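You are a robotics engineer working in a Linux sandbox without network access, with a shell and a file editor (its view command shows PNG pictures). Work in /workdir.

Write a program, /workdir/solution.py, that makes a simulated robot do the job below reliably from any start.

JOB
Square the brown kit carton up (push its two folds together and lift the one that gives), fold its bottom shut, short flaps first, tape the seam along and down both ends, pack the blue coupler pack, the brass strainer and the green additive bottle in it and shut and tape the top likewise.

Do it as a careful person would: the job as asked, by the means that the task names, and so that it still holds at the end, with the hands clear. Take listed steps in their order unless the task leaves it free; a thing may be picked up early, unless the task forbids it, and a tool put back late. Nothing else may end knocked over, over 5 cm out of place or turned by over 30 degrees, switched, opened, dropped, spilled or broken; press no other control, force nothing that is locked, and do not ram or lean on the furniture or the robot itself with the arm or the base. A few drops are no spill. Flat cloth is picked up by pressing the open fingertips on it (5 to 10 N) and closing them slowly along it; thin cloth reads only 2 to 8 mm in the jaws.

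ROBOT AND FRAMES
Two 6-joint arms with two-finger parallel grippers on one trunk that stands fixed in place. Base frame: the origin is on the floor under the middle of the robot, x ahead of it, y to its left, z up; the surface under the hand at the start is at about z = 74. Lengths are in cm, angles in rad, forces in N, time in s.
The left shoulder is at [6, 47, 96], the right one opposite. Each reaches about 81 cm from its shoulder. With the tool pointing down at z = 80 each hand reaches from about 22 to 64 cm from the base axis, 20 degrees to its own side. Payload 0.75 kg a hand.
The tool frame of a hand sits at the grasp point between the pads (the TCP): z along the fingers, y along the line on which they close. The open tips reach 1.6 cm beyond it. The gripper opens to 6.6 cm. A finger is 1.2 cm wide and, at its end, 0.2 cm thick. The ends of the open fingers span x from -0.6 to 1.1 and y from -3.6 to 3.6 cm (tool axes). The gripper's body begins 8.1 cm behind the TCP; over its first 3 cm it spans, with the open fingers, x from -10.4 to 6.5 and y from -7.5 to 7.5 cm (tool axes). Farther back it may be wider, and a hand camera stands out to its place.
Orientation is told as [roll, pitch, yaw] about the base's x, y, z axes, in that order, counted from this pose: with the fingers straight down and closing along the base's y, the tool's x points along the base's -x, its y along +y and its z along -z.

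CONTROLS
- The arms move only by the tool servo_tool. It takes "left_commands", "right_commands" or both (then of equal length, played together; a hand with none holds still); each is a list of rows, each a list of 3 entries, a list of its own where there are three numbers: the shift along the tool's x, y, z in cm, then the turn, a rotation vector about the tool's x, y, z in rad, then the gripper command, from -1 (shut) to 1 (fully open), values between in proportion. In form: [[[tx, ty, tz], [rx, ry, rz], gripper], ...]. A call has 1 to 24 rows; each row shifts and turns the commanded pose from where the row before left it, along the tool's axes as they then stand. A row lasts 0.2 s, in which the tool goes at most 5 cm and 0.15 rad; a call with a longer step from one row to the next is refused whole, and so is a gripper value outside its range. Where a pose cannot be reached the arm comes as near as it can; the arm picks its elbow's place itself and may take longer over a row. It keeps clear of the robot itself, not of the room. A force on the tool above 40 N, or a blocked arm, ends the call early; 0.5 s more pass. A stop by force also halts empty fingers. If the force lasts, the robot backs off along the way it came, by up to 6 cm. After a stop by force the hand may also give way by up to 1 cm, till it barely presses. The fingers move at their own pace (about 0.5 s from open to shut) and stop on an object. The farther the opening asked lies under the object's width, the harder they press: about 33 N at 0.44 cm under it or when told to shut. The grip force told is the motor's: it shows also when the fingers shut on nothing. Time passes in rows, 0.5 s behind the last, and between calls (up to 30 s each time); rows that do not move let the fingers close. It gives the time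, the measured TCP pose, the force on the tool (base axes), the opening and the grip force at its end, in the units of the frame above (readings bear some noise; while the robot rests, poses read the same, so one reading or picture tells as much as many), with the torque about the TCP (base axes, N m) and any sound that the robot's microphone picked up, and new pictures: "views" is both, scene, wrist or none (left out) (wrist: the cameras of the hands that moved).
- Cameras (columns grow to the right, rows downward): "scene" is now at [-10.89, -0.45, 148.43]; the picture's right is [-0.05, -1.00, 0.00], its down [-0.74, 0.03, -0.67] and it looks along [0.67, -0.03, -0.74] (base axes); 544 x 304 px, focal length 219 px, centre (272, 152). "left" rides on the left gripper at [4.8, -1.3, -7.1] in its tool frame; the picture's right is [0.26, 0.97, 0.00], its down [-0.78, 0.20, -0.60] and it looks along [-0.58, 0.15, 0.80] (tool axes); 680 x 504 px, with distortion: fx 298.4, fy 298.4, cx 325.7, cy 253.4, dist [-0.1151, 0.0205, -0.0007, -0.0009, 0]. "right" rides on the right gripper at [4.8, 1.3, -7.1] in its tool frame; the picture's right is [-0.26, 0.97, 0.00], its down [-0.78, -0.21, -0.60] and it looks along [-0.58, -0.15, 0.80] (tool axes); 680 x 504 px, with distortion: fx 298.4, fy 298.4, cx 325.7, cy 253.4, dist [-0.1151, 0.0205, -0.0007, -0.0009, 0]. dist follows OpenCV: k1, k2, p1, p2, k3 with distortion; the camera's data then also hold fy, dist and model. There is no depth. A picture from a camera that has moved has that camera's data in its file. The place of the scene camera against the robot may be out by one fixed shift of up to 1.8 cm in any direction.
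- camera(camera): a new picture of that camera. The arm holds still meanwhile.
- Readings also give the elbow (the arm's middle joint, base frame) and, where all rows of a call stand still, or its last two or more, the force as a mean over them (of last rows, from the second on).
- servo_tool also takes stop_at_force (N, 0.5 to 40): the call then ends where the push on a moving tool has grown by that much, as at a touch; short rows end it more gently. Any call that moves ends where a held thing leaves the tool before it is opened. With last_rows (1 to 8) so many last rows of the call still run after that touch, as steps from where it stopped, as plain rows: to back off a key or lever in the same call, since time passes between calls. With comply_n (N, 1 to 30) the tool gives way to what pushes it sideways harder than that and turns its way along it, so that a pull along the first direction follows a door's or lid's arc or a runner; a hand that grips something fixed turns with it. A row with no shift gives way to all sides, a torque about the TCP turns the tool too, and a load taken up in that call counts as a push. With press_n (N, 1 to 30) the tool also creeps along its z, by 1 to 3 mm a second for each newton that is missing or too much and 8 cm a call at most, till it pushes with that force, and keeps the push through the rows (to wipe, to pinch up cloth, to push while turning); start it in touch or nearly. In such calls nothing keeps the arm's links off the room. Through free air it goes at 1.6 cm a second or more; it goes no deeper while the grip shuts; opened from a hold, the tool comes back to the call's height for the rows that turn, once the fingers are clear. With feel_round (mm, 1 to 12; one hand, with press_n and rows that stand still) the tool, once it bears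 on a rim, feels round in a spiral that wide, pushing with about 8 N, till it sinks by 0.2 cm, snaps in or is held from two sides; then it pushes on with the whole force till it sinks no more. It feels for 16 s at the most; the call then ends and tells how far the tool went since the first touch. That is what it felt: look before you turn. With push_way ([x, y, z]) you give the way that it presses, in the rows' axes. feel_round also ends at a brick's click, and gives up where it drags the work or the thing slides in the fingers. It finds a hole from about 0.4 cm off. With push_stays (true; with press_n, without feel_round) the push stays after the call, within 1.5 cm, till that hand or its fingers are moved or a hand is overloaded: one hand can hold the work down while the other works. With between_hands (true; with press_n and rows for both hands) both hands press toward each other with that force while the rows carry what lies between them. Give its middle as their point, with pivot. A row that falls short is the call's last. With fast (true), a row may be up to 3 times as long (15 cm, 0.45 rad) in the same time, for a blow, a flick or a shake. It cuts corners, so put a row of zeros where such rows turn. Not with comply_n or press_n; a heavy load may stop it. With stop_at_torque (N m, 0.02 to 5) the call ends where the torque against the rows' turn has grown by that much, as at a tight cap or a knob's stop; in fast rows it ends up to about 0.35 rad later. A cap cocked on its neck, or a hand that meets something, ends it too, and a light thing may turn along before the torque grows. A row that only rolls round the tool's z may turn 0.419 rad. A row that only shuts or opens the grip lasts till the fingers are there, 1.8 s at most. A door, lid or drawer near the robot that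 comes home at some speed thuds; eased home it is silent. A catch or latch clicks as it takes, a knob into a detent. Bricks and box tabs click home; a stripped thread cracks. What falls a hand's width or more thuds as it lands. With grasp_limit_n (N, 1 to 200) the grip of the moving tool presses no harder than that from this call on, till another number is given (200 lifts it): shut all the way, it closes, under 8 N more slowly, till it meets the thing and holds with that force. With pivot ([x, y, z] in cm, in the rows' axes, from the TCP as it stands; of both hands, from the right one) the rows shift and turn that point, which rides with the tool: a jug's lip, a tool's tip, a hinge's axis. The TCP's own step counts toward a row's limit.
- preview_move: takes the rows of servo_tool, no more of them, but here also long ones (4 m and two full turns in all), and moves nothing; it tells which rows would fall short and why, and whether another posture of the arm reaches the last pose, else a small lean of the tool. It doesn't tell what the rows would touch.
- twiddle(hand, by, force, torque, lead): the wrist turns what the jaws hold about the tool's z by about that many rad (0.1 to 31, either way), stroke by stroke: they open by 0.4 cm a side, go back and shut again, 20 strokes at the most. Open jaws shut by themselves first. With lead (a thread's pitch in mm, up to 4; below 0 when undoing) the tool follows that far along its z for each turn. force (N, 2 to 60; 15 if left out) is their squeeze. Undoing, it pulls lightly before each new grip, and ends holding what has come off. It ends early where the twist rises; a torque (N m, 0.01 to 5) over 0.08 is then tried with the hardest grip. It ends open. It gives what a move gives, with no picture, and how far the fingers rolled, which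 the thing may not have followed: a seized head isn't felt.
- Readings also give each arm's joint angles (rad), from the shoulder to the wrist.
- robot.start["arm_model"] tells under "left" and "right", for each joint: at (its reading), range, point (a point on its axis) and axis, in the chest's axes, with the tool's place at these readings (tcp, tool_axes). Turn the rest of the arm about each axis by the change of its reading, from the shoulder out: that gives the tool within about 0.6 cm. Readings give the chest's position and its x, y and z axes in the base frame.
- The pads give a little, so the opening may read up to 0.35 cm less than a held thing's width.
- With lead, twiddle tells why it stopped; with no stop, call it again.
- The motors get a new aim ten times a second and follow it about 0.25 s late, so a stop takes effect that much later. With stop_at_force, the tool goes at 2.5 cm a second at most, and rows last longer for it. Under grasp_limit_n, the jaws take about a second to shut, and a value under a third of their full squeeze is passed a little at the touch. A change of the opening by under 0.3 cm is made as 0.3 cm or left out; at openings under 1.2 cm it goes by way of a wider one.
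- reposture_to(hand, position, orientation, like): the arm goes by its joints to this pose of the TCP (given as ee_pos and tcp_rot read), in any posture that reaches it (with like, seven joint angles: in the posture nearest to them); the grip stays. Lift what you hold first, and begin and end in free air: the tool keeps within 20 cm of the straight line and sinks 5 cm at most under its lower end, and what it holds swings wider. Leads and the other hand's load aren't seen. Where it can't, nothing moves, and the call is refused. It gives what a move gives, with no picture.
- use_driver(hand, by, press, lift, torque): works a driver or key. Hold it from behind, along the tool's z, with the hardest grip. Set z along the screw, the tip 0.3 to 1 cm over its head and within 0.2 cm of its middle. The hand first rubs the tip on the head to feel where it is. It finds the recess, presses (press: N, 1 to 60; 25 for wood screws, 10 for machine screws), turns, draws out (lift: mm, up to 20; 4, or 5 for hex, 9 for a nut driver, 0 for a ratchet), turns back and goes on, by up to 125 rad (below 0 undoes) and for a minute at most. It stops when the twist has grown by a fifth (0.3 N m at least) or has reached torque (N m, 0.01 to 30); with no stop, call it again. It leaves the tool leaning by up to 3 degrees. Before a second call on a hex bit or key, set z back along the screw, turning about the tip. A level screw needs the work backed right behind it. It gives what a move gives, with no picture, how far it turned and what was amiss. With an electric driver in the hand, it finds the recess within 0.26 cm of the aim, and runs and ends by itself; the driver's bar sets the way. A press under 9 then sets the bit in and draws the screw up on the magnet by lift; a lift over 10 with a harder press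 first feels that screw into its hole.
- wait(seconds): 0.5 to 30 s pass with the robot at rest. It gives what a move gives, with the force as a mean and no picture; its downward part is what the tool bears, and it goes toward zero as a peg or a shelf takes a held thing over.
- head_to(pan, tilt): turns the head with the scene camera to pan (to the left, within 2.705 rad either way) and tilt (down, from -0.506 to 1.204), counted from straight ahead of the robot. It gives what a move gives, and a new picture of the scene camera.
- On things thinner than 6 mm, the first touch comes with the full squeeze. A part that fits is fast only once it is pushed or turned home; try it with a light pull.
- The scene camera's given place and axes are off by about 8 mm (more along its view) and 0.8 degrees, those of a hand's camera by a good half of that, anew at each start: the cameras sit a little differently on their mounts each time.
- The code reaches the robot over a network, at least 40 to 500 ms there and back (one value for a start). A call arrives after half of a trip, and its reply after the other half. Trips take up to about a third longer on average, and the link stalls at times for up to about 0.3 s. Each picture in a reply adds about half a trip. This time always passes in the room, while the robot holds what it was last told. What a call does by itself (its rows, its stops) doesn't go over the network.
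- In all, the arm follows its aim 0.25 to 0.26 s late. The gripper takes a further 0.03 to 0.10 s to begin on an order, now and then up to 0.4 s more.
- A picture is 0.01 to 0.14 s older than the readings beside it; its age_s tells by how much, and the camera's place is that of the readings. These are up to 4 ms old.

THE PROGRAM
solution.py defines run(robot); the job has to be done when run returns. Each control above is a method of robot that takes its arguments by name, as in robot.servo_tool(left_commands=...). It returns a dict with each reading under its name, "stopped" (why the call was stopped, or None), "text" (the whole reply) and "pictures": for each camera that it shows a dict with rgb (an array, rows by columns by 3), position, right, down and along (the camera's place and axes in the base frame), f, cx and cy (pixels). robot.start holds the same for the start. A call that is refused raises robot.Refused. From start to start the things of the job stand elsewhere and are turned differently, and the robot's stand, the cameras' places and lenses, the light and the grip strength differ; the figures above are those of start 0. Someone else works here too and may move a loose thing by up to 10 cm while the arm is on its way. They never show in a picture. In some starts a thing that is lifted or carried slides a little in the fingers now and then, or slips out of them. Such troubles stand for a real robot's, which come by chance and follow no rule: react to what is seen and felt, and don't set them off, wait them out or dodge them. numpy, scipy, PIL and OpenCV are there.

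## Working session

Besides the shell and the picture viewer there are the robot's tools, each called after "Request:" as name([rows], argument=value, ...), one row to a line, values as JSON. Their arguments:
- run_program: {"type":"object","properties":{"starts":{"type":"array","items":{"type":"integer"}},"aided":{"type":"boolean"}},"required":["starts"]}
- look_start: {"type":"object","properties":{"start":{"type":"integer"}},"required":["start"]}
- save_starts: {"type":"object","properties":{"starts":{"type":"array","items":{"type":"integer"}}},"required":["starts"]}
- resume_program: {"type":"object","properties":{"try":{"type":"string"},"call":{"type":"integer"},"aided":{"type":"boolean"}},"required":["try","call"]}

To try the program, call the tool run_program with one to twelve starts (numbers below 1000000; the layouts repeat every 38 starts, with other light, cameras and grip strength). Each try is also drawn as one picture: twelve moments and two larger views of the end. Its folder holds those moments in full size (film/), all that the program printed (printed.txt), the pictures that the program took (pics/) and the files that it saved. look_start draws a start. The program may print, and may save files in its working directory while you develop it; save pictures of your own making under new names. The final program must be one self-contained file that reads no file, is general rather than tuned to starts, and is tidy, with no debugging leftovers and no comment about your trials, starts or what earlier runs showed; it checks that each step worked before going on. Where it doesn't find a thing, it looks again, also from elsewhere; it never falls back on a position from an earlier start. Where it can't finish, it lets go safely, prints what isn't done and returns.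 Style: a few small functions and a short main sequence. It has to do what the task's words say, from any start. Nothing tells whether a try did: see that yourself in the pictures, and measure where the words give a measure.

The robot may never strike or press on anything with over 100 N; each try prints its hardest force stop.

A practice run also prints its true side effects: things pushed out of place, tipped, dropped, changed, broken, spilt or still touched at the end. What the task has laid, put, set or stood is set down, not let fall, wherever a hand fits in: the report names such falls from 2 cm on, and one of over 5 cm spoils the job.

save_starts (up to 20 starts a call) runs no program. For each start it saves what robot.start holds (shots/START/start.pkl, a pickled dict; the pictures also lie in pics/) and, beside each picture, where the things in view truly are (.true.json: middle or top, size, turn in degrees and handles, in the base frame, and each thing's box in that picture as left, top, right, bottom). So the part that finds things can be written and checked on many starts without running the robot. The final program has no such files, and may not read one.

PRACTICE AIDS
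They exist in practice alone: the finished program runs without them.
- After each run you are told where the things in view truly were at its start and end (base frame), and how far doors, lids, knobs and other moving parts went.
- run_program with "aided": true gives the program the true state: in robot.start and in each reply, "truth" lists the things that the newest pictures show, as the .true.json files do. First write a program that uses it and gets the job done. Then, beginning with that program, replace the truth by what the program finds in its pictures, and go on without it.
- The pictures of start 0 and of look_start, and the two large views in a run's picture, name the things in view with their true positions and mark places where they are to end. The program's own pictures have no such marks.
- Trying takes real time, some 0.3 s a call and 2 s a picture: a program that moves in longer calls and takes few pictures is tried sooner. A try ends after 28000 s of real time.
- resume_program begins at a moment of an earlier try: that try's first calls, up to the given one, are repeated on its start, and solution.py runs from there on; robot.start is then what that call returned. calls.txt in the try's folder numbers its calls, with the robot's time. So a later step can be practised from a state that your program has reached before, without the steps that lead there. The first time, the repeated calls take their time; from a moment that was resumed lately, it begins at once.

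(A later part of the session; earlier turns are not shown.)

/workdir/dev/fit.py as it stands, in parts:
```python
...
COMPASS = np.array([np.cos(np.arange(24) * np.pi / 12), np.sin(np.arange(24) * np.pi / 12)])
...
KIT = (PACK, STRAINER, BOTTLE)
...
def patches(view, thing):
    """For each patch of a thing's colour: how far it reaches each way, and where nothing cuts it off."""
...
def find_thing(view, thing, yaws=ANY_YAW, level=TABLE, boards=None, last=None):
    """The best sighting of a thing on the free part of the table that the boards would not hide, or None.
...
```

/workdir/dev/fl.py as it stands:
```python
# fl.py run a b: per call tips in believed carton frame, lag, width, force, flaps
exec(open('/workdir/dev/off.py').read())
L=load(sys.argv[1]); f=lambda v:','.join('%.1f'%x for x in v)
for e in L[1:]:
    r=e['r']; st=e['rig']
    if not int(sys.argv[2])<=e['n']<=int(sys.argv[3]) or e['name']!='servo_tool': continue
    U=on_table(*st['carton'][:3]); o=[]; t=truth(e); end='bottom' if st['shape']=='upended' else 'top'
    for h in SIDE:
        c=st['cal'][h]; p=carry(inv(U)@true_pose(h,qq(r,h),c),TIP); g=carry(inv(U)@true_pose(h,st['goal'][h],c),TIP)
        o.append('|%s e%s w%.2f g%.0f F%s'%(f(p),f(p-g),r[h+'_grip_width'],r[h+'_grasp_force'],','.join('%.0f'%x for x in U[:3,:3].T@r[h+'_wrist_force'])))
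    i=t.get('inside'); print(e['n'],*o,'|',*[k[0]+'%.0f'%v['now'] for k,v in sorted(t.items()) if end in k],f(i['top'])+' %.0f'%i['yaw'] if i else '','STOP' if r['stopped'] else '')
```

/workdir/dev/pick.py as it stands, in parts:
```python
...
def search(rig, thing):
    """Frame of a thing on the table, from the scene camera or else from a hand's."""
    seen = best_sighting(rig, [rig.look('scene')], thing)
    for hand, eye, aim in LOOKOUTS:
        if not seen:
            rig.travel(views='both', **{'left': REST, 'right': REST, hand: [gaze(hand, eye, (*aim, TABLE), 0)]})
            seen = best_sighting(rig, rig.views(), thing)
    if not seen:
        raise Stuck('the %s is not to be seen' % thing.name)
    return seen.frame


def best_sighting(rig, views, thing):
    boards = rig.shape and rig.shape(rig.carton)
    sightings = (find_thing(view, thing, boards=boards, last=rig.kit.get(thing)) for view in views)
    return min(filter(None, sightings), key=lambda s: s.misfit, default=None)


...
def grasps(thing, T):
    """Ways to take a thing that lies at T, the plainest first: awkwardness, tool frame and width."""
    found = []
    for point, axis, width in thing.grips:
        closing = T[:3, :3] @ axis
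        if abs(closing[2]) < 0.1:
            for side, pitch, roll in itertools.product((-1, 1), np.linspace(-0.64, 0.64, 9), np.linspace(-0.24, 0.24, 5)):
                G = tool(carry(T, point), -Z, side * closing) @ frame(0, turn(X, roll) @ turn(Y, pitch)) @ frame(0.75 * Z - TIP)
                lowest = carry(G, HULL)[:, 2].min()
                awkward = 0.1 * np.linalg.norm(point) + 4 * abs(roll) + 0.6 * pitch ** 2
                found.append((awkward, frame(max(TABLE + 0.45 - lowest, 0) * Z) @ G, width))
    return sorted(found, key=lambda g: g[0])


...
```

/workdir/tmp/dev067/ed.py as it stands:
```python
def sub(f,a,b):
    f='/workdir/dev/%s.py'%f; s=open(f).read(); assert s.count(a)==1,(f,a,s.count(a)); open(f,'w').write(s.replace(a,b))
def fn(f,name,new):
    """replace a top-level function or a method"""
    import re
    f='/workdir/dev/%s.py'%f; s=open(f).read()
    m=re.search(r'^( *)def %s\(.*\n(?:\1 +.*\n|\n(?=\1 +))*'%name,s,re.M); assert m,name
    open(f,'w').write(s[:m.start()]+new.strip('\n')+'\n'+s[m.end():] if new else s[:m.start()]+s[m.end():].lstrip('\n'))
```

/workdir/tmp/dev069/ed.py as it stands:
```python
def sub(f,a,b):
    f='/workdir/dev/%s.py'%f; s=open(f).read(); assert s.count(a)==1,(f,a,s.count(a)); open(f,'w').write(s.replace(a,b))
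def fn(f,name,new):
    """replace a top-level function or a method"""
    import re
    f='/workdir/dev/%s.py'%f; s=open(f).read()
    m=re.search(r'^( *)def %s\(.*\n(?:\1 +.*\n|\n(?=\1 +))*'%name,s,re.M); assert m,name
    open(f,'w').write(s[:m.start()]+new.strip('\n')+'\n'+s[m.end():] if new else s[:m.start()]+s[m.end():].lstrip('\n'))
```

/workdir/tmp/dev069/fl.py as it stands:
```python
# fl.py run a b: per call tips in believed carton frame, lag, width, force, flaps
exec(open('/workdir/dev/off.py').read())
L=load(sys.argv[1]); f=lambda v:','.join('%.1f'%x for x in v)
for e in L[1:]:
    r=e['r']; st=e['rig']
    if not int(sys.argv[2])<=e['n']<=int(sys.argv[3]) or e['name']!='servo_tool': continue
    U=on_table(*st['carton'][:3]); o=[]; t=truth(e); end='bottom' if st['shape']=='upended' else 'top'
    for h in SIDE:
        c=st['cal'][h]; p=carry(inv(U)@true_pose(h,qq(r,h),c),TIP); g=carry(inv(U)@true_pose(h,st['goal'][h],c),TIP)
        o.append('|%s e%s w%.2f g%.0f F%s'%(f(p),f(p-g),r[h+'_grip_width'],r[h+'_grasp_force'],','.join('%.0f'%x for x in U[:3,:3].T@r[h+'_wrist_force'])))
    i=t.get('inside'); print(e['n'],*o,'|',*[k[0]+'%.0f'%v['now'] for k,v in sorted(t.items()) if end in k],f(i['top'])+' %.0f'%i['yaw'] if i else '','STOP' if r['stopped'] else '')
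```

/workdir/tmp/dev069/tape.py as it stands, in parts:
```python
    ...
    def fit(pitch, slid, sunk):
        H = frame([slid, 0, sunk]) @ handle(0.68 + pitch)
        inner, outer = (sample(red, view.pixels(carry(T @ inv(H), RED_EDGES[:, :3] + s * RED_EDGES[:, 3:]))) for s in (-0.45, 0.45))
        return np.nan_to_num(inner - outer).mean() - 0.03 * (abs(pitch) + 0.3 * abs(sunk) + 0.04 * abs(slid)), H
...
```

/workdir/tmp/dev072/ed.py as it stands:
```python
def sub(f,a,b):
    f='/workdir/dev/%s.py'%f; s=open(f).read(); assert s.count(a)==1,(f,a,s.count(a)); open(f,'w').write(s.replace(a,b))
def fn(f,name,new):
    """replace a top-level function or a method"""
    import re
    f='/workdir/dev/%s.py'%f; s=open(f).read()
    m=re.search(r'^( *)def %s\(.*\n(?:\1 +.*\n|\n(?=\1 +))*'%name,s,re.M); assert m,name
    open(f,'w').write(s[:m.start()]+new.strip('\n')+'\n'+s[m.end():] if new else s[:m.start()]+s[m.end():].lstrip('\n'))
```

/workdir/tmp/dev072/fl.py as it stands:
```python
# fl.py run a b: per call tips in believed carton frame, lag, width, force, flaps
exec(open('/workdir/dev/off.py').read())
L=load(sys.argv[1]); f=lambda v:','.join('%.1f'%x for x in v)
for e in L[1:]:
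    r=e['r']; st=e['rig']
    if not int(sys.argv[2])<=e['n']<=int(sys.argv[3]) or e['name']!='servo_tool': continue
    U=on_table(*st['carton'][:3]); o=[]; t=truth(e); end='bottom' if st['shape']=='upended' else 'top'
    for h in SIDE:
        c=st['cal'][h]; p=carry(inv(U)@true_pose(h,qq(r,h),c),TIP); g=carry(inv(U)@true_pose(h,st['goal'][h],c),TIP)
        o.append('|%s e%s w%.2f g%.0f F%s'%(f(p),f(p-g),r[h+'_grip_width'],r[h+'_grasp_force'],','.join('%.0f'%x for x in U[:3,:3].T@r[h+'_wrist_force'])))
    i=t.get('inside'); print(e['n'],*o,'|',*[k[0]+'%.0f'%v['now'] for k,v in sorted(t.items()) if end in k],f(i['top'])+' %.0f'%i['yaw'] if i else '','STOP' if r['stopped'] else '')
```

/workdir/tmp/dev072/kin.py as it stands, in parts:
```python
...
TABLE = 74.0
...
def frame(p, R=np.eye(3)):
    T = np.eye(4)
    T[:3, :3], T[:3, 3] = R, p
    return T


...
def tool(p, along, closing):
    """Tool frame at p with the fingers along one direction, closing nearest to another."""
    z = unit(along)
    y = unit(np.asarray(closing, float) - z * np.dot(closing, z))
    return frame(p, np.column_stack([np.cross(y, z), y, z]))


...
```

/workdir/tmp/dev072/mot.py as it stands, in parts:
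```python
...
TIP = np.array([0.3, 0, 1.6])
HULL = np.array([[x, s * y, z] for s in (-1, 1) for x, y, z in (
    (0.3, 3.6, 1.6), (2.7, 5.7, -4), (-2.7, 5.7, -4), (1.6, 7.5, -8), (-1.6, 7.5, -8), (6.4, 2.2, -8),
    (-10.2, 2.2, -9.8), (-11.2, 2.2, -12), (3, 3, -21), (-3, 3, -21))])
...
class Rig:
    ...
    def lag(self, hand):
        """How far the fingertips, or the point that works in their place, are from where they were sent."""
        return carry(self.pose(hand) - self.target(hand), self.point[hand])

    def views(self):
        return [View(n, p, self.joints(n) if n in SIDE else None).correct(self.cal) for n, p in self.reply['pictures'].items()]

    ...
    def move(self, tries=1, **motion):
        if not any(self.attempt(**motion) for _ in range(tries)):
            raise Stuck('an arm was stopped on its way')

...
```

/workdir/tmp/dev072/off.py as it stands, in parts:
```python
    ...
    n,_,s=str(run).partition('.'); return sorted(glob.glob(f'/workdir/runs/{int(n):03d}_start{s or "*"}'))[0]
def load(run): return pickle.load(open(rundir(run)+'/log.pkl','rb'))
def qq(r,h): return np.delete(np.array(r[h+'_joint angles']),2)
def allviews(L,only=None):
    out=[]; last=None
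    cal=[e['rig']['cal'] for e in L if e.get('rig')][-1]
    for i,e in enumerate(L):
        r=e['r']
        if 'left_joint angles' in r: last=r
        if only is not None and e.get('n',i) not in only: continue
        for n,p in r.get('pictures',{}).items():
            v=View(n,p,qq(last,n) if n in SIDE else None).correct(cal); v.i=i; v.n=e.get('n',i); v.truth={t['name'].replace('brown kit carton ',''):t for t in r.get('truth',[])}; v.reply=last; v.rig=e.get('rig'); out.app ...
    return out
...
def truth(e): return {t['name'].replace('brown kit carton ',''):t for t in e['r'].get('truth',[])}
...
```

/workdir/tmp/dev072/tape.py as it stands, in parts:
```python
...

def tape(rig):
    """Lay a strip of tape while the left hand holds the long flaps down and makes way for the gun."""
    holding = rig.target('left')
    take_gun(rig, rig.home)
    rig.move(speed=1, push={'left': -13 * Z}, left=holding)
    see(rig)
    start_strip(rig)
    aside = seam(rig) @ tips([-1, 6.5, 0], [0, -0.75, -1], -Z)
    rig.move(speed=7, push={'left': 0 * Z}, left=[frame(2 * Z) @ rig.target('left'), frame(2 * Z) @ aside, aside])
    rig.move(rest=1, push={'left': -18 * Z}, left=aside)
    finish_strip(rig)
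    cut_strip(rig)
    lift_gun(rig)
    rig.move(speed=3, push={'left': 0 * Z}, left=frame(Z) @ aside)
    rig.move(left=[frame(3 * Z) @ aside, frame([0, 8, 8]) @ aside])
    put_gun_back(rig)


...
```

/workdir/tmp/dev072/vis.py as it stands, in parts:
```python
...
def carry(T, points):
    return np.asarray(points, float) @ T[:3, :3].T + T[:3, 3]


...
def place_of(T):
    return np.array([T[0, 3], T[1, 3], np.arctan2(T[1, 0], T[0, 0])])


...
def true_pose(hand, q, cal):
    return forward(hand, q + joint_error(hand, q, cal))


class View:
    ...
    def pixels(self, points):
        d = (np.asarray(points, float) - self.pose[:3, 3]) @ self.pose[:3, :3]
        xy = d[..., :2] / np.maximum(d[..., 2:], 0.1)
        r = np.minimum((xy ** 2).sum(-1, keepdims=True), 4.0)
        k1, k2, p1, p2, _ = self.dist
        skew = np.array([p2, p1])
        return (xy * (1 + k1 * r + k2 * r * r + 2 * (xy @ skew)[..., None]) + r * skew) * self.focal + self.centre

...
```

```bash
cd /workdir && cat > tmp/g1.py <<'E'
exec(open('/workdir/dev/off.py').read())
L=load(sys.argv[1]); a,b=int(sys.argv[2]),int(sys.argv[3]); thing=globals()[sys.argv[4]]; h='left'
cal=[e['rig']['cal'] for e in L if e.get('rig')][-1]
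for e in L[1:]:
    if a<=e['n']<=b and e['name']=='servo_tool':
        t=truth(e).get(thing.name,{}); P=true_pose(h,qq(e['r'],h),cal[h]); K=[T for k,T in e['rig']['kit'].items() if getattr(k,'name',k)==thing.name]
        print(e['n'],t.get('centre'),t.get('yaw'),t.get('tilt'),'kit',K and np.r_[K[0][:3,3],np.degrees(place_of(K[0])[2])].round(1),'tip',carry(P,TIP).round(1),'w',e['r']['left_grip_width'],'F',e['r']['left_wrist_force'],e['r'].get('heard',''))
E
python3 tmp/g1.py 73.67 26 38 STRAINER; echo; python3 tmp/g1.py 73.67 256 290 PACK
```

```text
26 [61.7, 10.0, 75.2] 121.0 0 kit [ 61.1  10.   75.2 117.2] tip [35.1 36.  78.1] w 4.71 F [-1.0, 1.7, -4.3] 
27 [61.7, 10.0, 75.2] 121.0 0 kit [ 61.1  10.   75.2 117.2] tip [34.8 36.1 75.4] w 4.71 F [1.2, -0.3, 0.3] 
28 [61.7, 10.0, 75.2] 121.0 0 kit [ 61.1  10.   75.2 117.2] tip [34.8 36.1 75.4] w 5.91 F [1.7, 0.0, 1.6] 
29 [61.7, 10.0, 75.2] 121.0 0 kit [ 61.1  10.   75.2 117.2] tip [35.  36.  83.6] w 5.91 F [-0.6, 1.2, -2.4] 
30 [61.7, 10.0, 75.2] 121.0 0 kit [ 61.1  10.   75.2 117.2] tip [ 38.9  43.7 104.5] w 5.91 F [-0.6, -1.2, -2.7] 
32 [61.7, 10.0, 75.2] 121.0 0 kit [ 61.1  10.   75.2 117.1] tip [58.9 10.8 83.9] w 6.6 F [-5.5, 4.9, 0.0] 
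33 [61.7, 10.0, 75.2] 121.0 0 kit [ 61.1  10.   75.2 117.1] tip [59.  10.7 83.9] w 6.6 F [-6.5, 4.5, -0.5] 
34 [61.7, 10.0, 75.2] 121.0 0 kit [ 62.2  10.4  75.2 121.1] tip [61.6 10.5 78.6] w 6.6 F [-6.5, 4.8, 0.7] 
35 [61.7, 10.0, 75.2] 121.0 0 kit [ 62.2  10.4  75.2 121.1] tip [61.6 10.7 78.4] w 6.6 F [-3.8, 3.0, 0.7] 
36 [62.0, 9.7, 75.2] 119.0 0 kit [ 62.2  10.4  75.2 121.1] tip [63.7 10.4 77.1] w 6.6 F [-5.8, 4.6, 1.5] 
37 [63.2, 7.5, 75.2] 117.0 0 kit [ 62.2  10.4  75.2 121.1] tip [63.7 10.5 76.9] w 0.0 F [3.1, -2.5, 0.0] 
38 [62.8, 8.4, 75.2] 118.0 0 kit [ 62.2  10.4  75.2 121.1] tip [63.8 10.5 77.1] w 6.6 F [0.2, -0.9, 0.8] 

258 [34.8, 36.0, 75.7] 90.0 0 kit [ 34.3  36.   75.7 -90.7] tip [ 42.6  10.3 101. ] w 6.6 F [-4.2, 4.2, -2.1] 
259 [34.8, 36.0, 75.7] 90.0 0 kit [ 34.3  36.   75.7 -90.7] tip [35.  -1.8 97.6] w 6.6 F [-2.2, 6.2, -1.9] 
260 [34.8, 36.0, 75.7] 90.0 0 kit [ 34.4  36.1  75.7 -90.6] tip [34.4 37.4 84.6] w 6.6 F [5.2, -0.5, -0.1] 
261 [29.3, 38.1, 75.7] 87.0 0 kit [34.8 36.2 75.7 90.3] tip [34.9 36.7 78.9] w 6.6 F [0.9, -0.8, 2.9] 
262 [28.9, 38.0, 76.9] 87.0 65 kit [34.8 36.2 75.7 90.3] tip [34.9 36.2 75.4] w 6.59 F [2.0, -0.4, 2.7] 
263 [29.5, 37.9, 76.4] 87.0 90 kit [34.8 36.2 75.7 90.3] tip [34.7 36.2 75.3] w 0.0 F [-1.3, 1.0, 0.8] 
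264 [28.0, 38.0, 76.4] 85.0 90 kit [34.8 36.2 75.7 90.3] tip [34.8 36.2 75.2] w 6.56 F [-0.5, 0.1, 1.2] 
267 [28.0, 38.0, 76.4] 85.0 90 kit [34.8 36.2 75.7 90.3] tip [34.7 36.3 75.2] w 6.56 F [-0.2, 0.5, 0.3] 
268 [28.0, 38.0, 76.4] 85.0 90 kit [34.8 36.2 75.7 90.3] tip [35.  37.2 82.3] w 6.56 F [0.1, -0.6, -2.7] 
269 [28.0, 38.0, 76.4] 85.0 90 kit [34.8 36.2 75.7 90.3] tip [35.  37.2 82.4] w 6.56 F [-0.8, -0.6, -3.0] 
270 [28.0, 38.0, 76.4] 85.0 90 kit [34.8 36.2 75.7 90.3] tip [35.  37.2 82.4] w 6.56 F [-0.1, -0.4, -3.0] 
271 [28.0, 38.0, 76.4] 85.0 90 kit [34.8 36.2 75.7 90.3] tip [ 38.9  43.8 104.6] w 6.56 F [0.7, 0.7, -2.5] 
273 [28.0, 38.0, 76.4] 85.0 90 kit [34.8 36.2 75.7 90.3] tip [ 38.9  43.9 104.8] w 6.56 F [1.7, 0.4, -0.8] 
276 [28.0, 38.0, 76.4] 85.0 90 kit [34.8 36.2 75.7 90.3] tip [ 42.4  10.2 101. ] w 6.56 F [-2.8, 5.1, -2.5] 
277 [28.0, 38.0, 76.4] 85.0 90 kit [34.8 36.2 75.7 90.3] tip [34.9 -1.9 97.3] w 6.56 F [-3.1, 6.5, -0.5] 
278 [28.0, 38.0, 76.4] 85.0 90 kit [ 27.3  38.1  76.4 -94.3] tip [27.4 39.5 84.5] w 6.56 F [3.8, -1.8, -0.4] 
279 [28.0, 38.0, 76.4] 85.0 90 kit [27.9 38.2 76.4 85.5] tip [27.8 38.7 79. ] w 6.56 F [1.7, 0.0, 2.6] 
280 [28.0, 38.0, 76.4] 85.0 90 kit [27.9 38.2 76.4 85.5] tip [28.2 38.5 79.2] w 6.56 F [-0.1, -0.9, -1.8] 
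281 [28.0, 38.0, 76.4] 85.0 90 kit [27.9 38.2 76.4 85.5] tip [28.  38.7 79.1] w 6.56 F [1.1, -0.1, 1.6] 
282 [28.0, 38.0, 76.4] 85.0 90 kit [27.9 38.2 76.4 85.5] tip [27.7 38.2 75.5] w 6.56 F [1.8, 0.3, 2.3] 
283 [27.7, 38.0, 76.4] 85.0 90 kit [27.9 38.2 76.4 85.5] tip [27.7 38.2 75.5] w 3.33 F [2.2, -1.4, 5.1] 
284 [38.8, -4.9, 96.2] 67.0 71 kit [27.9 38.2 76.4 85.5] tip [39.6 -4.7 95.5] w 3.33 F [-4.6, 6.7, -3.0] 
285 [38.8, -5.1, 90.7] 68.0 71 kit [27.9 38.2 76.4 85.5] tip [39.6 -4.9 90.1] w 3.33 F [1.3, -1.3, 0.1] 
286 [38.7, -5.1, 85.5] 67.0 71 kit [27.9 38.2 76.4 85.5] tip [39.5 -5.  84.9] w 3.33 F [0.0, -1.5, 0.1] 
287 [38.7, -5.1, 80.3] 67.0 71 kit [27.9 38.2 76.4 85.5] tip [39.5 -5.  79.6] w 3.33 F [0.8, -1.2, -0.2] 
288 [38.7, -5.1, 78.0] 67.0 71 kit [27.9 38.2 76.4 85.5] tip [39.5 -5.  77.3] w 3.33 F [1.3, -1.6, 0.0] 
289 [38.7, -5.2, 77.2] 68.0 73 kit [27.9 38.2 76.4 85.5] tip [39.5 -4.9 77.2] w 4.53 F [-3.0, 4.2, 1.7] 
290 [38.6, -5.1, 77.2] 68.0 74 kit [39.4 -4.8 77.9 67.9] tip [39.4 -5.  94.9] w 4.53 F [-1.5, 0.6, -2.5] 
```

```bash
cd /workdir && cat > tmp/e.py <<'E'
exec(open('/workdir/dev/ed.py').read())
sub('pick','''                lowest = carry(G, HULL)[:, 2].min()
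                awkward = 0.1 * np.linalg.norm(point) + 4 * abs(roll) + 0.6 * pitch ** 2
                found.append((awkward, frame(max(TABLE + 0.45 - lowest, 0) * Z) @ G, width))
''','''                lift = max(TABLE + 0.45 - carry(G, HULL)[:, 2].min(), 0)
                if lift < 0.7:
                    found.append((0.1 * np.linalg.norm(point) + 4 * abs(roll) + 0.6 * pitch ** 2, frame(lift * Z) @ G, width))
''')
sub('pick','''    seen = best_sighting(rig, rig.views(), thing)
    if seen and seen.misfit < 0.25 and np.linalg.norm((seen.frame - rig.kit[thing])[:3, 3]) > 2:
''','''    if not in_place(rig.views()[0], thing, rig.kit[thing]):
''')
s=open('/workdir/dev/fit.py').read()+'''

def in_place(view, thing, T):
    """Whether a close view shows a thing's colour at T, and the thing nowhere else."""
    seen = find_thing(view, thing, last=T)
    if seen and seen.misfit < 0.25:
        return np.linalg.norm((seen.frame - T)[:2, 3]) < 2
    return (view.pixels(carry(T, thing.parts[0].mean(0))) @ COMPASS < patches(view, thing)[:, 0] + 25).all(1).any()
'''
open('/workdir/dev/fit.py','w').write(s)
E
python3 tmp/e.py && cat > tmp/i1.py <<'E'
exec(open('/workdir/dev/off.py').read())
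n=0
for d in sorted(glob.glob(sys.argv[1])):
    if not os.path.exists(d+'/log.pkl'): continue
    L=pickle.load(open(d+'/log.pkl','rb'))
    cal=[e['rig']['cal'] for e in L if e.get('rig')][-1]
    c=[e['n'] for e in L[1:] if e['name']=='servo_tool' and 'left' in e['r'].get('pictures',{}) and e['rig'].get('kit') and carry(true_pose('left',qq(e['r'],'left'),cal['left']),TIP)[2]<82]
    for v in allviews(L,c):
        k,T=min(v.rig['kit'].items(),key=lambda kt:np.linalg.norm(kt[1][:2,3]-v.tool[:2,3])); t=[t for t in KIT if t.name==getattr(k,'name',k)][0]
        tr=v.truth.get(t.name,{}).get('centre'); off=np.linalg.norm(tr-T[:3,3]) if tr else 99
        p=patches(v,t); m=(v.pixels(carry(T,t.parts[0].mean(0)))@COMPASS-p[:,0]).max(1).min() if len(p) else 999
        ok=in_place(v,t,T); n+=1
        if off>1.5 or not ok or m>0: print(d[5:],v.n,t.name,'off %.1f'%off,ok,'m %.0f'%m)
print(n)
E
(python3 tmp/i1.py 'runs/073*' > tmp/o1 2>&1 & python3 tmp/i1.py 'runs/07[02]*' > tmp/o2 2>&1; wait; cat tmp/o1 tmp/o2)
```

```text
073_start62 303 green additive bottle off 1.9 True m -42
073_start67 261 blue coupler pack off 5.8 False m 70
40
070_start49 16 brass strainer off 6.1 False m 74
070_start54 16 brass strainer off 7.3 False m 103
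070_start54 433 green additive bottle off 2.5 True m -52
070_start54 454 green additive bottle off 2.4 True m -48
070_start54 476 green additive bottle off 2.4 True m -49
072_start54 240 blue coupler pack off 5.0 False m 1
77
```

```bash
cd /workdir && python3 dev/fl.py 73.66 126 146 | cut -c1-210; echo; python3 dev/fl.py 73.66 348 366 | cut -c1-210
```

```text
126 |-17.4,0.1,23.1 e0.1,0.1,-0.1 w6.60 g0 F1,-0,2 |17.4,0.1,23.0 e-0.1,0.1,-0.2 w6.60 g0 F0,6,1 | b0 f0 l-0 r0 38.8,-6.2,92.1 -60 
127 |-10.7,0.0,21.7 e-0.1,0.0,0.3 w6.50 g0 F-11,-1,-1 |11.5,0.2,21.8 e0.9,0.2,0.4 w6.50 g0 F5,1,5 | b0 f0 l42 r40 38.9,-6.3,92.1 -61 
128 |-10.7,-0.0,16.7 e0.3,-0.0,0.2 w6.60 g0 F6,1,4 |10.4,-0.1,16.3 e-0.6,-0.1,-0.1 w6.60 g0 F-2,2,4 | b-2 f-1 l104 r116 38.9,-6.5,92.1 -61 
129 |-11.0,-0.1,16.6 e0.0,-0.1,0.1 w1.22 g5 F0,-1,5 |10.7,-0.1,16.1 e-0.3,-0.1,-0.3 w0.68 g9 F2,-2,-0 | b-2 f-1 l137 r171 39.0,-6.6,92.1 -59 STOP
132 |-11.1,-0.9,16.6 e0.1,-0.1,-0.3 w1.10 g8 F-1,0,-0 |10.5,0.5,17.0 e-0.2,-0.0,0.2 w0.98 g8 F-0,-3,-2 | b-2 f-1 l140 r150 38.9,-6.6,92.1 -56 STOP
135 |-11.1,-0.8,16.6 e0.1,-0.1,-0.2 w1.10 g8 F4,1,-1 |10.5,0.7,17.1 e-0.2,0.2,0.2 w0.98 g8 F-0,-6,-2 | b-2 f-1 l139 r150 39.0,-6.5,92.1 -55 
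136 |-11.5,-2.9,16.7 e0.1,0.0,-0.2 w1.10 g8 F10,-0,-1 |9.6,2.0,17.1 e-0.3,-0.0,0.2 w0.98 g7 F-0,-7,-2 | b-2 f-1 l139 r150 38.4,-6.2,92.1 -46 
137 |-11.5,-5.1,17.1 e0.1,-0.1,0.2 w1.12 g8 F-1,1,-2 |8.5,3.4,17.0 e-0.1,-0.1,0.2 w0.96 g7 F1,-9,-2 | b-2 f-1 l138 r152 37.8,-6.0,92.4 -37 
138 |-11.3,-7.1,17.2 e0.1,-0.1,0.3 w1.13 g8 F-8,1,-2 |6.9,4.7,17.1 e-0.2,-0.1,0.2 w0.96 g7 F1,-9,-2 | b-2 f-1 l136 r152 37.2,-5.7,92.4 -26 
139 |-11.3,-7.2,16.9 e0.2,-0.2,0.4 w1.13 g7 F2,-0,2 |6.9,4.8,17.0 e-0.2,0.1,0.6 w0.94 g6 F-1,3,10 | b-2 f-1 l136 r153 37.1,-5.6,92.2 -26 
140 |-11.3,-7.3,16.8 e0.2,-0.3,0.4 w6.53 g0 F-1,-0,3 |6.9,4.8,16.7 e-0.2,0.1,0.3 w6.56 g0 F0,-0,2 | b-2 f-1 l105 r113 37.5,-5.7,92.1 -25 
141 |-11.5,-7.0,28.6 e-0.1,-0.0,0.2 w6.54 g0 F-9,1,-3 |7.1,4.7,28.3 e-0.0,-0.1,-0.1 w6.56 g0 F-2,6,0 | b-2 f-1 l80 r92 37.5,-5.7,92.1 -25 
142 |-3.5,13.4,27.8 e0.0,-0.0,-0.6 w6.54 g0 F5,1,1 |-3.4,-13.5,28.6 e0.1,-0.0,-0.1 w6.56 g0 F2,2,0 | b-2 f-1 l80 r92 37.5,-5.7,92.1 -25 
144 |-3.4,8.4,24.6 e0.1,-0.1,0.0 w6.54 g0 F-0,1,-3 |-3.4,-8.5,24.6 e0.1,-0.0,-0.2 w6.56 g0 F-1,-3,-0 | b-2 f-1 l80 r92 37.4,-5.7,92.1 -26 
145 |-2.3,6.9,24.2 e1.2,2.2,0.4 w6.53 g0 F-5,18,6 |-3.3,-4.7,24.4 e0.2,-0.2,0.3 w6.56 g0 F0,-23,8 | b19 f22 l81 r92 38.6,-5.0,92.1 -25 

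348 |-10.8,-0.0,14.1 e-0.2,-0.0,0.2 w6.53 g0 F-6,6,2 |11.7,-0.4,15.1 e1.1,-0.4,1.2 w6.52 g0 F2,-5,3 | b-46 f-50 l36 r43 37.4,-2.4,74.8 158 
349 |-10.6,0.1,9.0 e0.4,0.1,-0.0 w6.60 g1 F5,-2,5 |10.2,0.1,9.1 e-0.8,0.1,0.1 w6.60 g0 F-2,0,4 | b-46 f-50 l111 r108 37.4,-2.4,74.8 158 
350 |-11.1,0.1,8.8 e-0.1,0.1,-0.2 w1.18 g9 F1,-2,10 |10.7,-0.2,8.6 e-0.3,-0.2,-0.4 w1.06 g8 F-2,-5,1 | b-46 f-50 l160 r147 37.1,-2.5,74.8 157 
351 |-11.0,-0.1,9.1 e-0.1,0.1,-0.3 w1.15 g9 F-0,1,-2 |10.9,-0.6,8.7 e-0.2,-0.2,-0.7 w0.94 g3 F2,4,4 | b-46 f-50 l164 r148 37.0,-2.8,74.9 157 STOP
354 |-10.9,-0.0,9.0 e-0.0,0.2,-0.4 w1.14 g9 F6,-4,-2 |11.0,-0.6,8.8 e-0.2,-0.2,-0.6 w1.01 g4 F-5,-7,1 | b-46 f-50 l161 r148 37.2,-2.7,74.9 157 
355 |-10.3,-0.6,9.9 e0.0,0.1,0.5 w1.10 g8 F-5,5,-3 |11.5,-1.5,8.6 e-0.1,-0.1,-0.8 w0.98 g5 F3,10,0 | b-46 f-50 l163 r148 37.0,-3.5,75.2 156 
356 |-9.9,-1.2,9.4 e-0.0,0.1,0.0 w1.08 g8 F-4,4,-2 |11.9,-2.7,8.7 e-0.2,-0.1,-0.7 w1.01 g5 F5,9,-2 | b-46 f-50 l162 r148 37.3,-4.6,75.1 154 
357 |-9.3,-1.7,9.4 e0.0,0.1,0.0 w1.08 g8 F-4,5,-2 |12.4,-3.8,8.6 e-0.1,-0.1,-0.8 w1.02 g5 F5,8,-3 | b-46 f-50 l162 r148 37.5,-5.6,75.1 153 
358 |-9.3,-1.9,9.2 e0.1,-0.1,0.2 w1.09 g8 F0,0,1 |12.5,-3.9,8.6 e-0.1,-0.2,-0.4 w1.02 g5 F2,4,2 | b-46 f-50 l161 r148 37.5,-5.7,75.0 153 
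359 |-9.4,-1.9,9.1 e-0.1,-0.1,0.1 w6.56 g0 F-2,3,2 |12.5,-3.8,8.7 e-0.1,-0.1,-0.3 w6.60 g0 F-2,-1,0 | b-46 f-50 l123 r108 37.6,-5.7,74.8 153 
360 |-9.2,-1.7,20.6 e0.2,0.1,-0.3 w6.58 g0 F-0,-0,-2 |12.6,-3.8,21.2 e0.0,-0.0,0.3 w6.60 g0 F-4,-8,-2 | b-46 f-50 l95 r89 37.6,-5.7,74.8 153 
361 |-3.5,17.1,18.3 e0.0,0.1,0.4 w6.58 g0 F0,-0,1 |-3.3,-17.4,18.0 e0.2,-0.1,-0.0 w6.60 g0 F1,2,2 | b-46 f-50 l95 r89 37.6,-5.7,74.8 153 
363 |-3.3,8.9,16.8 e0.2,0.4,-0.3 w6.58 g0 F0,2,-2 |-3.5,-8.6,17.3 e-0.0,-0.1,-0.1 w6.60 g0 F1,-2,-3 | b-7 f-3 l95 r89 37.6,-5.7,74.8 153 
364 |-3.5,4.7,16.5 e-0.0,-0.0,0.1 w6.59 g0 F-6,4,1 |-3.6,-4.7,16.4 e-0.1,-0.2,-0.2 w6.60 g0 F0,-6,1 | b29 f33 l95 r89 37.6,-5.7,74.8 153 
365 |-3.6,1.4,12.4 e-0.1,-0.4,0.6 w6.56 g0 F-5,0,5 |-3.6,-2.4,11.9 e-0.1,-0.0,0.1 w6.60 g0 F-0,1,6 | b77 f90 l95 r90 37.6,-5.7,74.8 153 
366 |-2.9,0.0,12.0 e0.1,-0.1,0.2 w6.58 g1 F7,-4,3 |-3.6,-2.4,11.8 e-0.1,-0.1,0.1 w6.60 g0 F-0,1,8 | b81 f90 l95 r90 37.6,-5.7,74.8 153 
```

```bash
cd /workdir && sed -i 's/\[:, 0\] + 25)\.all/[:, 0] + 10).all/' dev/fit.py && python3 dev/fl.py 73.66 367 420 | awk -F'|' '{print $1"|"$2"|"$4}' | awk 'NR<4||NR%3==0' | cut -c1-150; for s in 62 64 67 69; do python3 - <<E
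exec(open('/workdir/dev/off.py').read())
L=load('73.$s'); print([e['rig']['cal'] for e in L if e.get('rig')][-1]['left'][6:]*57)
E
done
```

```text
367 |-3.3,0.2,11.5 e-0.2,0.2,-0.2 w6.60 g1 F5,-3,6 | b85 f90 l95 r90 37.6,-5.7,74.8 153 
368 |-3.4,0.3,11.4 e-0.4,0.2,-0.3 w6.59 g1 F7,-3,7 | b86 f87 l95 r90 37.6,-5.7,74.8 153 
370 |-3.6,0.2,11.4 e-0.4,0.2,-0.3 w6.59 g0 F5,-3,6 | b86 f87 l95 r90 37.6,-5.7,74.8 153 
373 |-3.6,0.2,11.5 e-0.4,0.2,-0.3 w6.58 g0 F5,-2,5 | b86 f87 l95 r90 37.5,-5.6,74.8 153 
376 |-3.6,0.2,11.5 e-0.4,0.2,-0.3 w6.58 g0 F5,-2,4 | b86 f87 l95 r90 37.5,-5.6,74.8 153 
381 |-3.5,0.2,11.5 e-0.5,0.3,-0.3 w6.58 g0 F4,-2,6 | b85 f86 l95 r90 37.5,-5.6,74.8 153 
384 |-3.6,0.2,11.5 e-0.5,0.3,-0.3 w6.58 g0 F1,1,6 | b85 f86 l95 r90 37.5,-5.6,74.8 153 
387 |-3.6,0.2,11.5 e-0.5,0.3,-0.3 w6.58 g0 F0,0,7 | b85 f86 l95 r90 37.4,-5.6,74.8 153 
390 |-3.8,0.1,11.4 e-0.7,0.2,-0.3 w6.58 g1 F2,-0,5 | b86 f86 l95 r90 37.3,-5.6,74.8 153 
393 |-3.7,0.1,11.5 e-0.6,0.2,-0.3 w6.58 g0 F-0,-1,7 | b86 f86 l95 r90 37.3,-5.6,74.8 153 
396 |-3.8,0.1,11.4 e-0.7,0.2,-0.3 w6.58 g0 F1,-2,5 | b86 f86 l95 r90 37.3,-5.6,74.8 153 
399 |-3.8,0.2,11.3 e-0.7,0.2,-0.4 w6.58 g0 F-1,0,2 | b89 f88 l95 r90 37.3,-5.6,74.8 153 
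402 |-1.1,6.6,11.0 e-0.1,0.1,-0.5 w6.54 g0 F-2,0,18 | b89 f88 l95 r90 37.3,-5.6,74.8 153 
405 |-1.2,6.6,11.0 e-0.2,0.1,-0.5 w6.54 g0 F0,-1,16 | b89 f88 l95 r90 37.3,-5.6,74.8 153 
408 |-1.2,6.6,11.0 e-0.2,0.1,-0.5 w6.54 g0 F0,-0,17 | b89 f88 l95 r90 37.3,-5.6,74.8 153 
411 |-1.2,6.6,11.0 e-0.2,0.1,-0.5 w6.56 g0 F-0,-0,15 | b89 f88 l95 r90 37.3,-5.6,74.8 153 
414 |-1.2,6.6,11.0 e-0.2,0.1,-0.5 w6.56 g0 F-1,1,18 | b89 f88 l95 r90 37.3,-5.6,74.8 153 
417 |-1.1,6.7,11.0 e-0.1,0.2,-0.5 w6.58 g0 F1,-0,17 | b89 f88 l95 r90 37.3,-5.6,74.8 153 
420 |-1.1,6.6,11.0 e-0.1,0.1,-0.4 w6.58 g0 F-0,-0,17 | b89 f88 l95 r90 37.3,-5.6,74.8 153 
[-0.81 -0.15  0.07  1.37  1.66  2.15 -0.01]
[-0.03  0.28 -0.25 -0.75  2.08 -1.25 -0.03]
[-1.47 -0.28  0.74  2.22 -0.59  1.24 -0.03]
[ 0.99  0.49 -0.59 -1.93 -1.53  0.72 -0.01]
```

```bash
cd /workdir && cat > tmp/e.py <<'E'
exec(open('/workdir/dev/ed.py').read())
sub('tape','''def tape(rig):
''','''def bear_down(rig, T):
    """Press the left hand on the long flaps at T, and follow them as far as they give."""
    for _ in range(3):
        rig.move(speed=1, rest=1, push={'left': -13 * Z}, left=T)
        if rig.lag('left')[2] > -0.12:
            break
        T = frame(max(rig.lag('left')[2], -0.4) * Z) @ T


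def tape(rig):
''')
sub('tape','''    rig.move(speed=1, push={'left': -13 * Z}, left=holding)
''','''    bear_down(rig, holding)
''')
E
python3 tmp/e.py; cat dev/gun.py | head -20; python3 dev/gun.py 73.62 355 400 | cut -c1-170 | awk 'NR%3==0||NR>30'
```

```text
# usage: gun.py run a b : true roller in carton frame, true tilt; slip in hand (shift at grasp, rot deg about G xyz)
exec(open('/workdir/dev/off.py').read())
L=load(sys.argv[1])
for e in L[1:]:
    r=e['r']
    if not int(sys.argv[2])<=e['n']<=int(sys.argv[3]) or 'right_joint angles' not in r: continue
    g=truth(e).get('red tape gun')
    if not g: continue
    U=on_table(*e['rig']['carton'][:3]); c=e['rig']['cal']; H=e['rig']['held']; H=handle() if H is None else H; T=true_pose('right',qq(r,'right'),c['right'])
    G=gun_truth(g,T@inv(H)); B=inv(U)@T@inv(H); A=inv(U)@G; D=handle()@inv(T)@G; p=handle()[:3,3]
    f=lambda v:' '.join('%.1f'%x for x in v); tl=lambda A:np.degrees(np.arctan2(A[0,0],-A[2,0]))
    print(e['n'],'true',f(carry(A,[14.15,-5.05,0])),'%.0f'%tl(A),'|bel',f(carry(B,ROLLER)),'%.0f'%tl(B),'|F',*(U[:3,:3].T@r['right_wrist_force']).round().astype(int),'w',r['right_grip_width'],'|slip',f(carry(D,p)-p),np.degrees(rotvec(D[:3,:3])).round().astype(int),r.get('heard','')[:9])
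357 true 44.4 -35.5 11.0 91 |bel 43.7 -35.5 13.6 102 |F 3 0 -7 w 2.18 |slip -0.1 -0.2 0.3 [ 0  9 -1] 
361 true 18.2 2.9 13.1 4 |bel 16.4 0.3 12.8 1 |F -3 -4 -6 w 2.18 |slip -0.6 0.7 0.1 [0 9 0] 
365 true 13.4 0.3 6.1 -1 |bel 11.1 -0.0 6.4 -5 |F 9 5 -4 w 2.26 |slip -0.5 0.7 0.3 [1 9 5] rip
368 true 13.3 0.2 10.4 -0 |bel 10.8 -0.0 10.8 -6 |F 6 1 -8 w 2.29 |slip -0.4 0.6 0.3 [0 9 5] rip
371 true 10.6 0.3 12.6 10 |bel 9.5 -0.0 12.7 8 |F 2 3 4 w 2.18 |slip -0.2 0.7 0.2 [1 9 1] rip
374 true 5.6 0.4 12.6 10 |bel 4.6 0.1 12.8 9 |F 3 4 6 w 2.18 |slip -0.2 0.7 0.2 [1 9 0] rip
377 true 5.5 0.4 12.6 10 |bel 4.4 0.1 12.8 9 |F 1 3 3 w 2.18 |slip -0.2 0.7 0.2 [1 9 1] 
380 true -4.9 0.8 12.6 32 |bel -6.1 0.4 12.6 31 |F 3 -4 2 w 2.18 |slip 0.1 0.6 -0.0 [2 8 1] rip, rip
383 true -11.1 0.8 13.1 49 |bel -12.0 0.4 13.0 48 |F 2 -4 -5 w 2.18 |slip 0.1 0.4 -0.0 [1 8 1] 
386 true -11.9 0.7 8.3 64 |bel -12.0 0.5 9.5 69 |F -7 1 -3 w 2.26 |slip 0.3 0.4 -0.1 [ 1  8 -5] 
387 true -11.9 0.8 5.7 61 |bel -11.9 0.6 6.9 66 |F -6 -1 -2 w 2.29 |slip 0.3 0.5 -0.1 [ 1  8 -5] rip, snap
388 true -11.8 0.4 5.4 47 |bel -11.5 0.2 6.4 52 |F -6 4 -6 w 2.29 |slip 0.2 0.5 -0.1 [ 1  8 -5] 
389 true -12.0 0.3 5.5 40 |bel -11.5 0.1 6.4 45 |F -7 4 -6 w 2.29 |slip 0.1 0.6 -0.0 [ 0  8 -5] snap
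390 true -16.4 0.8 7.2 38 |bel -15.7 0.4 8.0 43 |F 3 -3 -4 w 2.29 |slip 0.0 0.6 -0.0 [ 1  8 -5] 
391 true 0.1 -26.4 21.9 25 |bel 1.2 -26.8 22.4 30 |F -1 3 -2 w 2.29 |slip -0.3 0.6 0.1 [ 1  9 -5] 
392 true 0.2 -26.5 21.8 25 |bel 1.1 -26.9 22.3 30 |F -1 2 -2 w 2.29 |slip -0.2 0.6 0.1 [ 1  9 -5] 
393 true 0.2 -26.5 21.8 25 |bel 1.1 -26.9 22.3 30 |F -1 2 -3 w 2.29 |slip -0.2 0.6 0.1 [ 1  9 -5] 
394 true -1.2 -4.9 23.0 -74 |bel -1.8 -5.3 23.1 -73 |F 0 0 -1 w 2.18 |slip -0.5 -0.4 0.1 [ 0  9 -1] 
395 true 44.3 -36.0 11.1 92 |bel 43.5 -35.8 11.2 91 |F 0 0 -2 w 2.18 |slip 0.2 -0.3 0.3 [ 1  9 -1] 
396 true 47.0 -36.0 2.9 90 |bel 44.1 -35.6 6.4 86 |F 1 1 -1 w 0.0 |slip 1.2 -3.2 -4.2 [0 6 4] 
397 true 47.0 -36.0 2.9 90 |bel 44.1 -35.6 6.5 86 |F 0 0 0 w 0.0 |slip 1.2 -3.2 -4.2 [0 6 4] 
398 true 47.0 -36.0 2.9 90 |bel 44.1 -35.5 6.5 86 |F -1 1 -1 w 0.0 |slip 1.2 -3.3 -4.2 [0 6 4] 
399 true 47.0 -36.0 2.9 90 |bel 44.1 -35.5 6.5 86 |F -1 1 -1 w 0.0 |slip 1.2 -3.3 -4.2 [0 6 4] 
400 true 47.0 -36.0 2.9 90 |bel 44.1 -35.5 6.5 86 |F 1 0 -1 w 0.0 |slip 1.2 -3.3 -4.2 [0 6 4] 
```

```bash
cd /workdir && python3 - <<'E'
exec(open('/workdir/dev/off.py').read())
for d in sorted(glob.glob('runs/0[567]*')):
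    if not os.path.exists(d+'/log.pkl') or d<'runs/058': continue
    try: L=pickle.load(open(d+'/log.pkl','rb'))
    except Exception as x: continue
    out=[]
    for i,e in enumerate(L[1:],1):
        s=e['r'].get('stopped')
        if s and 'held thing' in s:
            p=[x for x in L[1:i] if 'right_grip_width' in x['r']][-1]['r']; h='right' if 'right' in s else 'left'
            if 1.9<p[h+'_grip_width']<5.6: out.append((e['n'],h,s[:7],len(e['kw'].get(h+'_commands',[])),p[h+'_grip_width'],p[h+'_grasp_force'],np.round(e['r'][h+'_ee_pos']).tolist(),round(e['r']['t'])))
    if out: print(d[5:],*out)
E
```

```text
058_start3 (365, 'right', 'stopped', 18, 2.2, 28.0, [43.0, -55.0, 84.0], 742)
065_start103 (262, 'right', 'stopped', 8, 2.18, 33.0, [39.0, -63.0, 80.0], 534)
067_start103 (54, 'left', 'stopped', 10, 4.82, 10.9, [56.0, 37.0, 80.0], 118)
068_start44 (49, 'left', 'stopped', 24, 5.18, 11.6, [50.0, 14.0, 78.0], 105) (487, 'right', 'stopped', 24, 2.18, 33.2, [47.0, -52.0, 92.0], 928)
069_start63 (278, 'left', 'stopped', 20, 3.1, 10.9, [36.0, 25.0, 86.0], 638)
070_start54 (32, 'left', 'stopped', 6, 3.13, 10.7, [56.0, 35.0, 82.0], 77)
073_start62 (247, 'left', 'stopped', 21, 4.7, 12.0, [52.0, 22.0, 81.0], 496) (396, 'right', 'stopped', 8, 2.18, 26.6, [42.0, -56.0, 80.0], 824)
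```

```bash
cd /workdir && ./mk -r 73.69 288 main | tail -3; ./mk main
```

```text
[7@289] [8@296] [end@378]
[ 0.  0. -0.] [0.] [0.]
dry done
```

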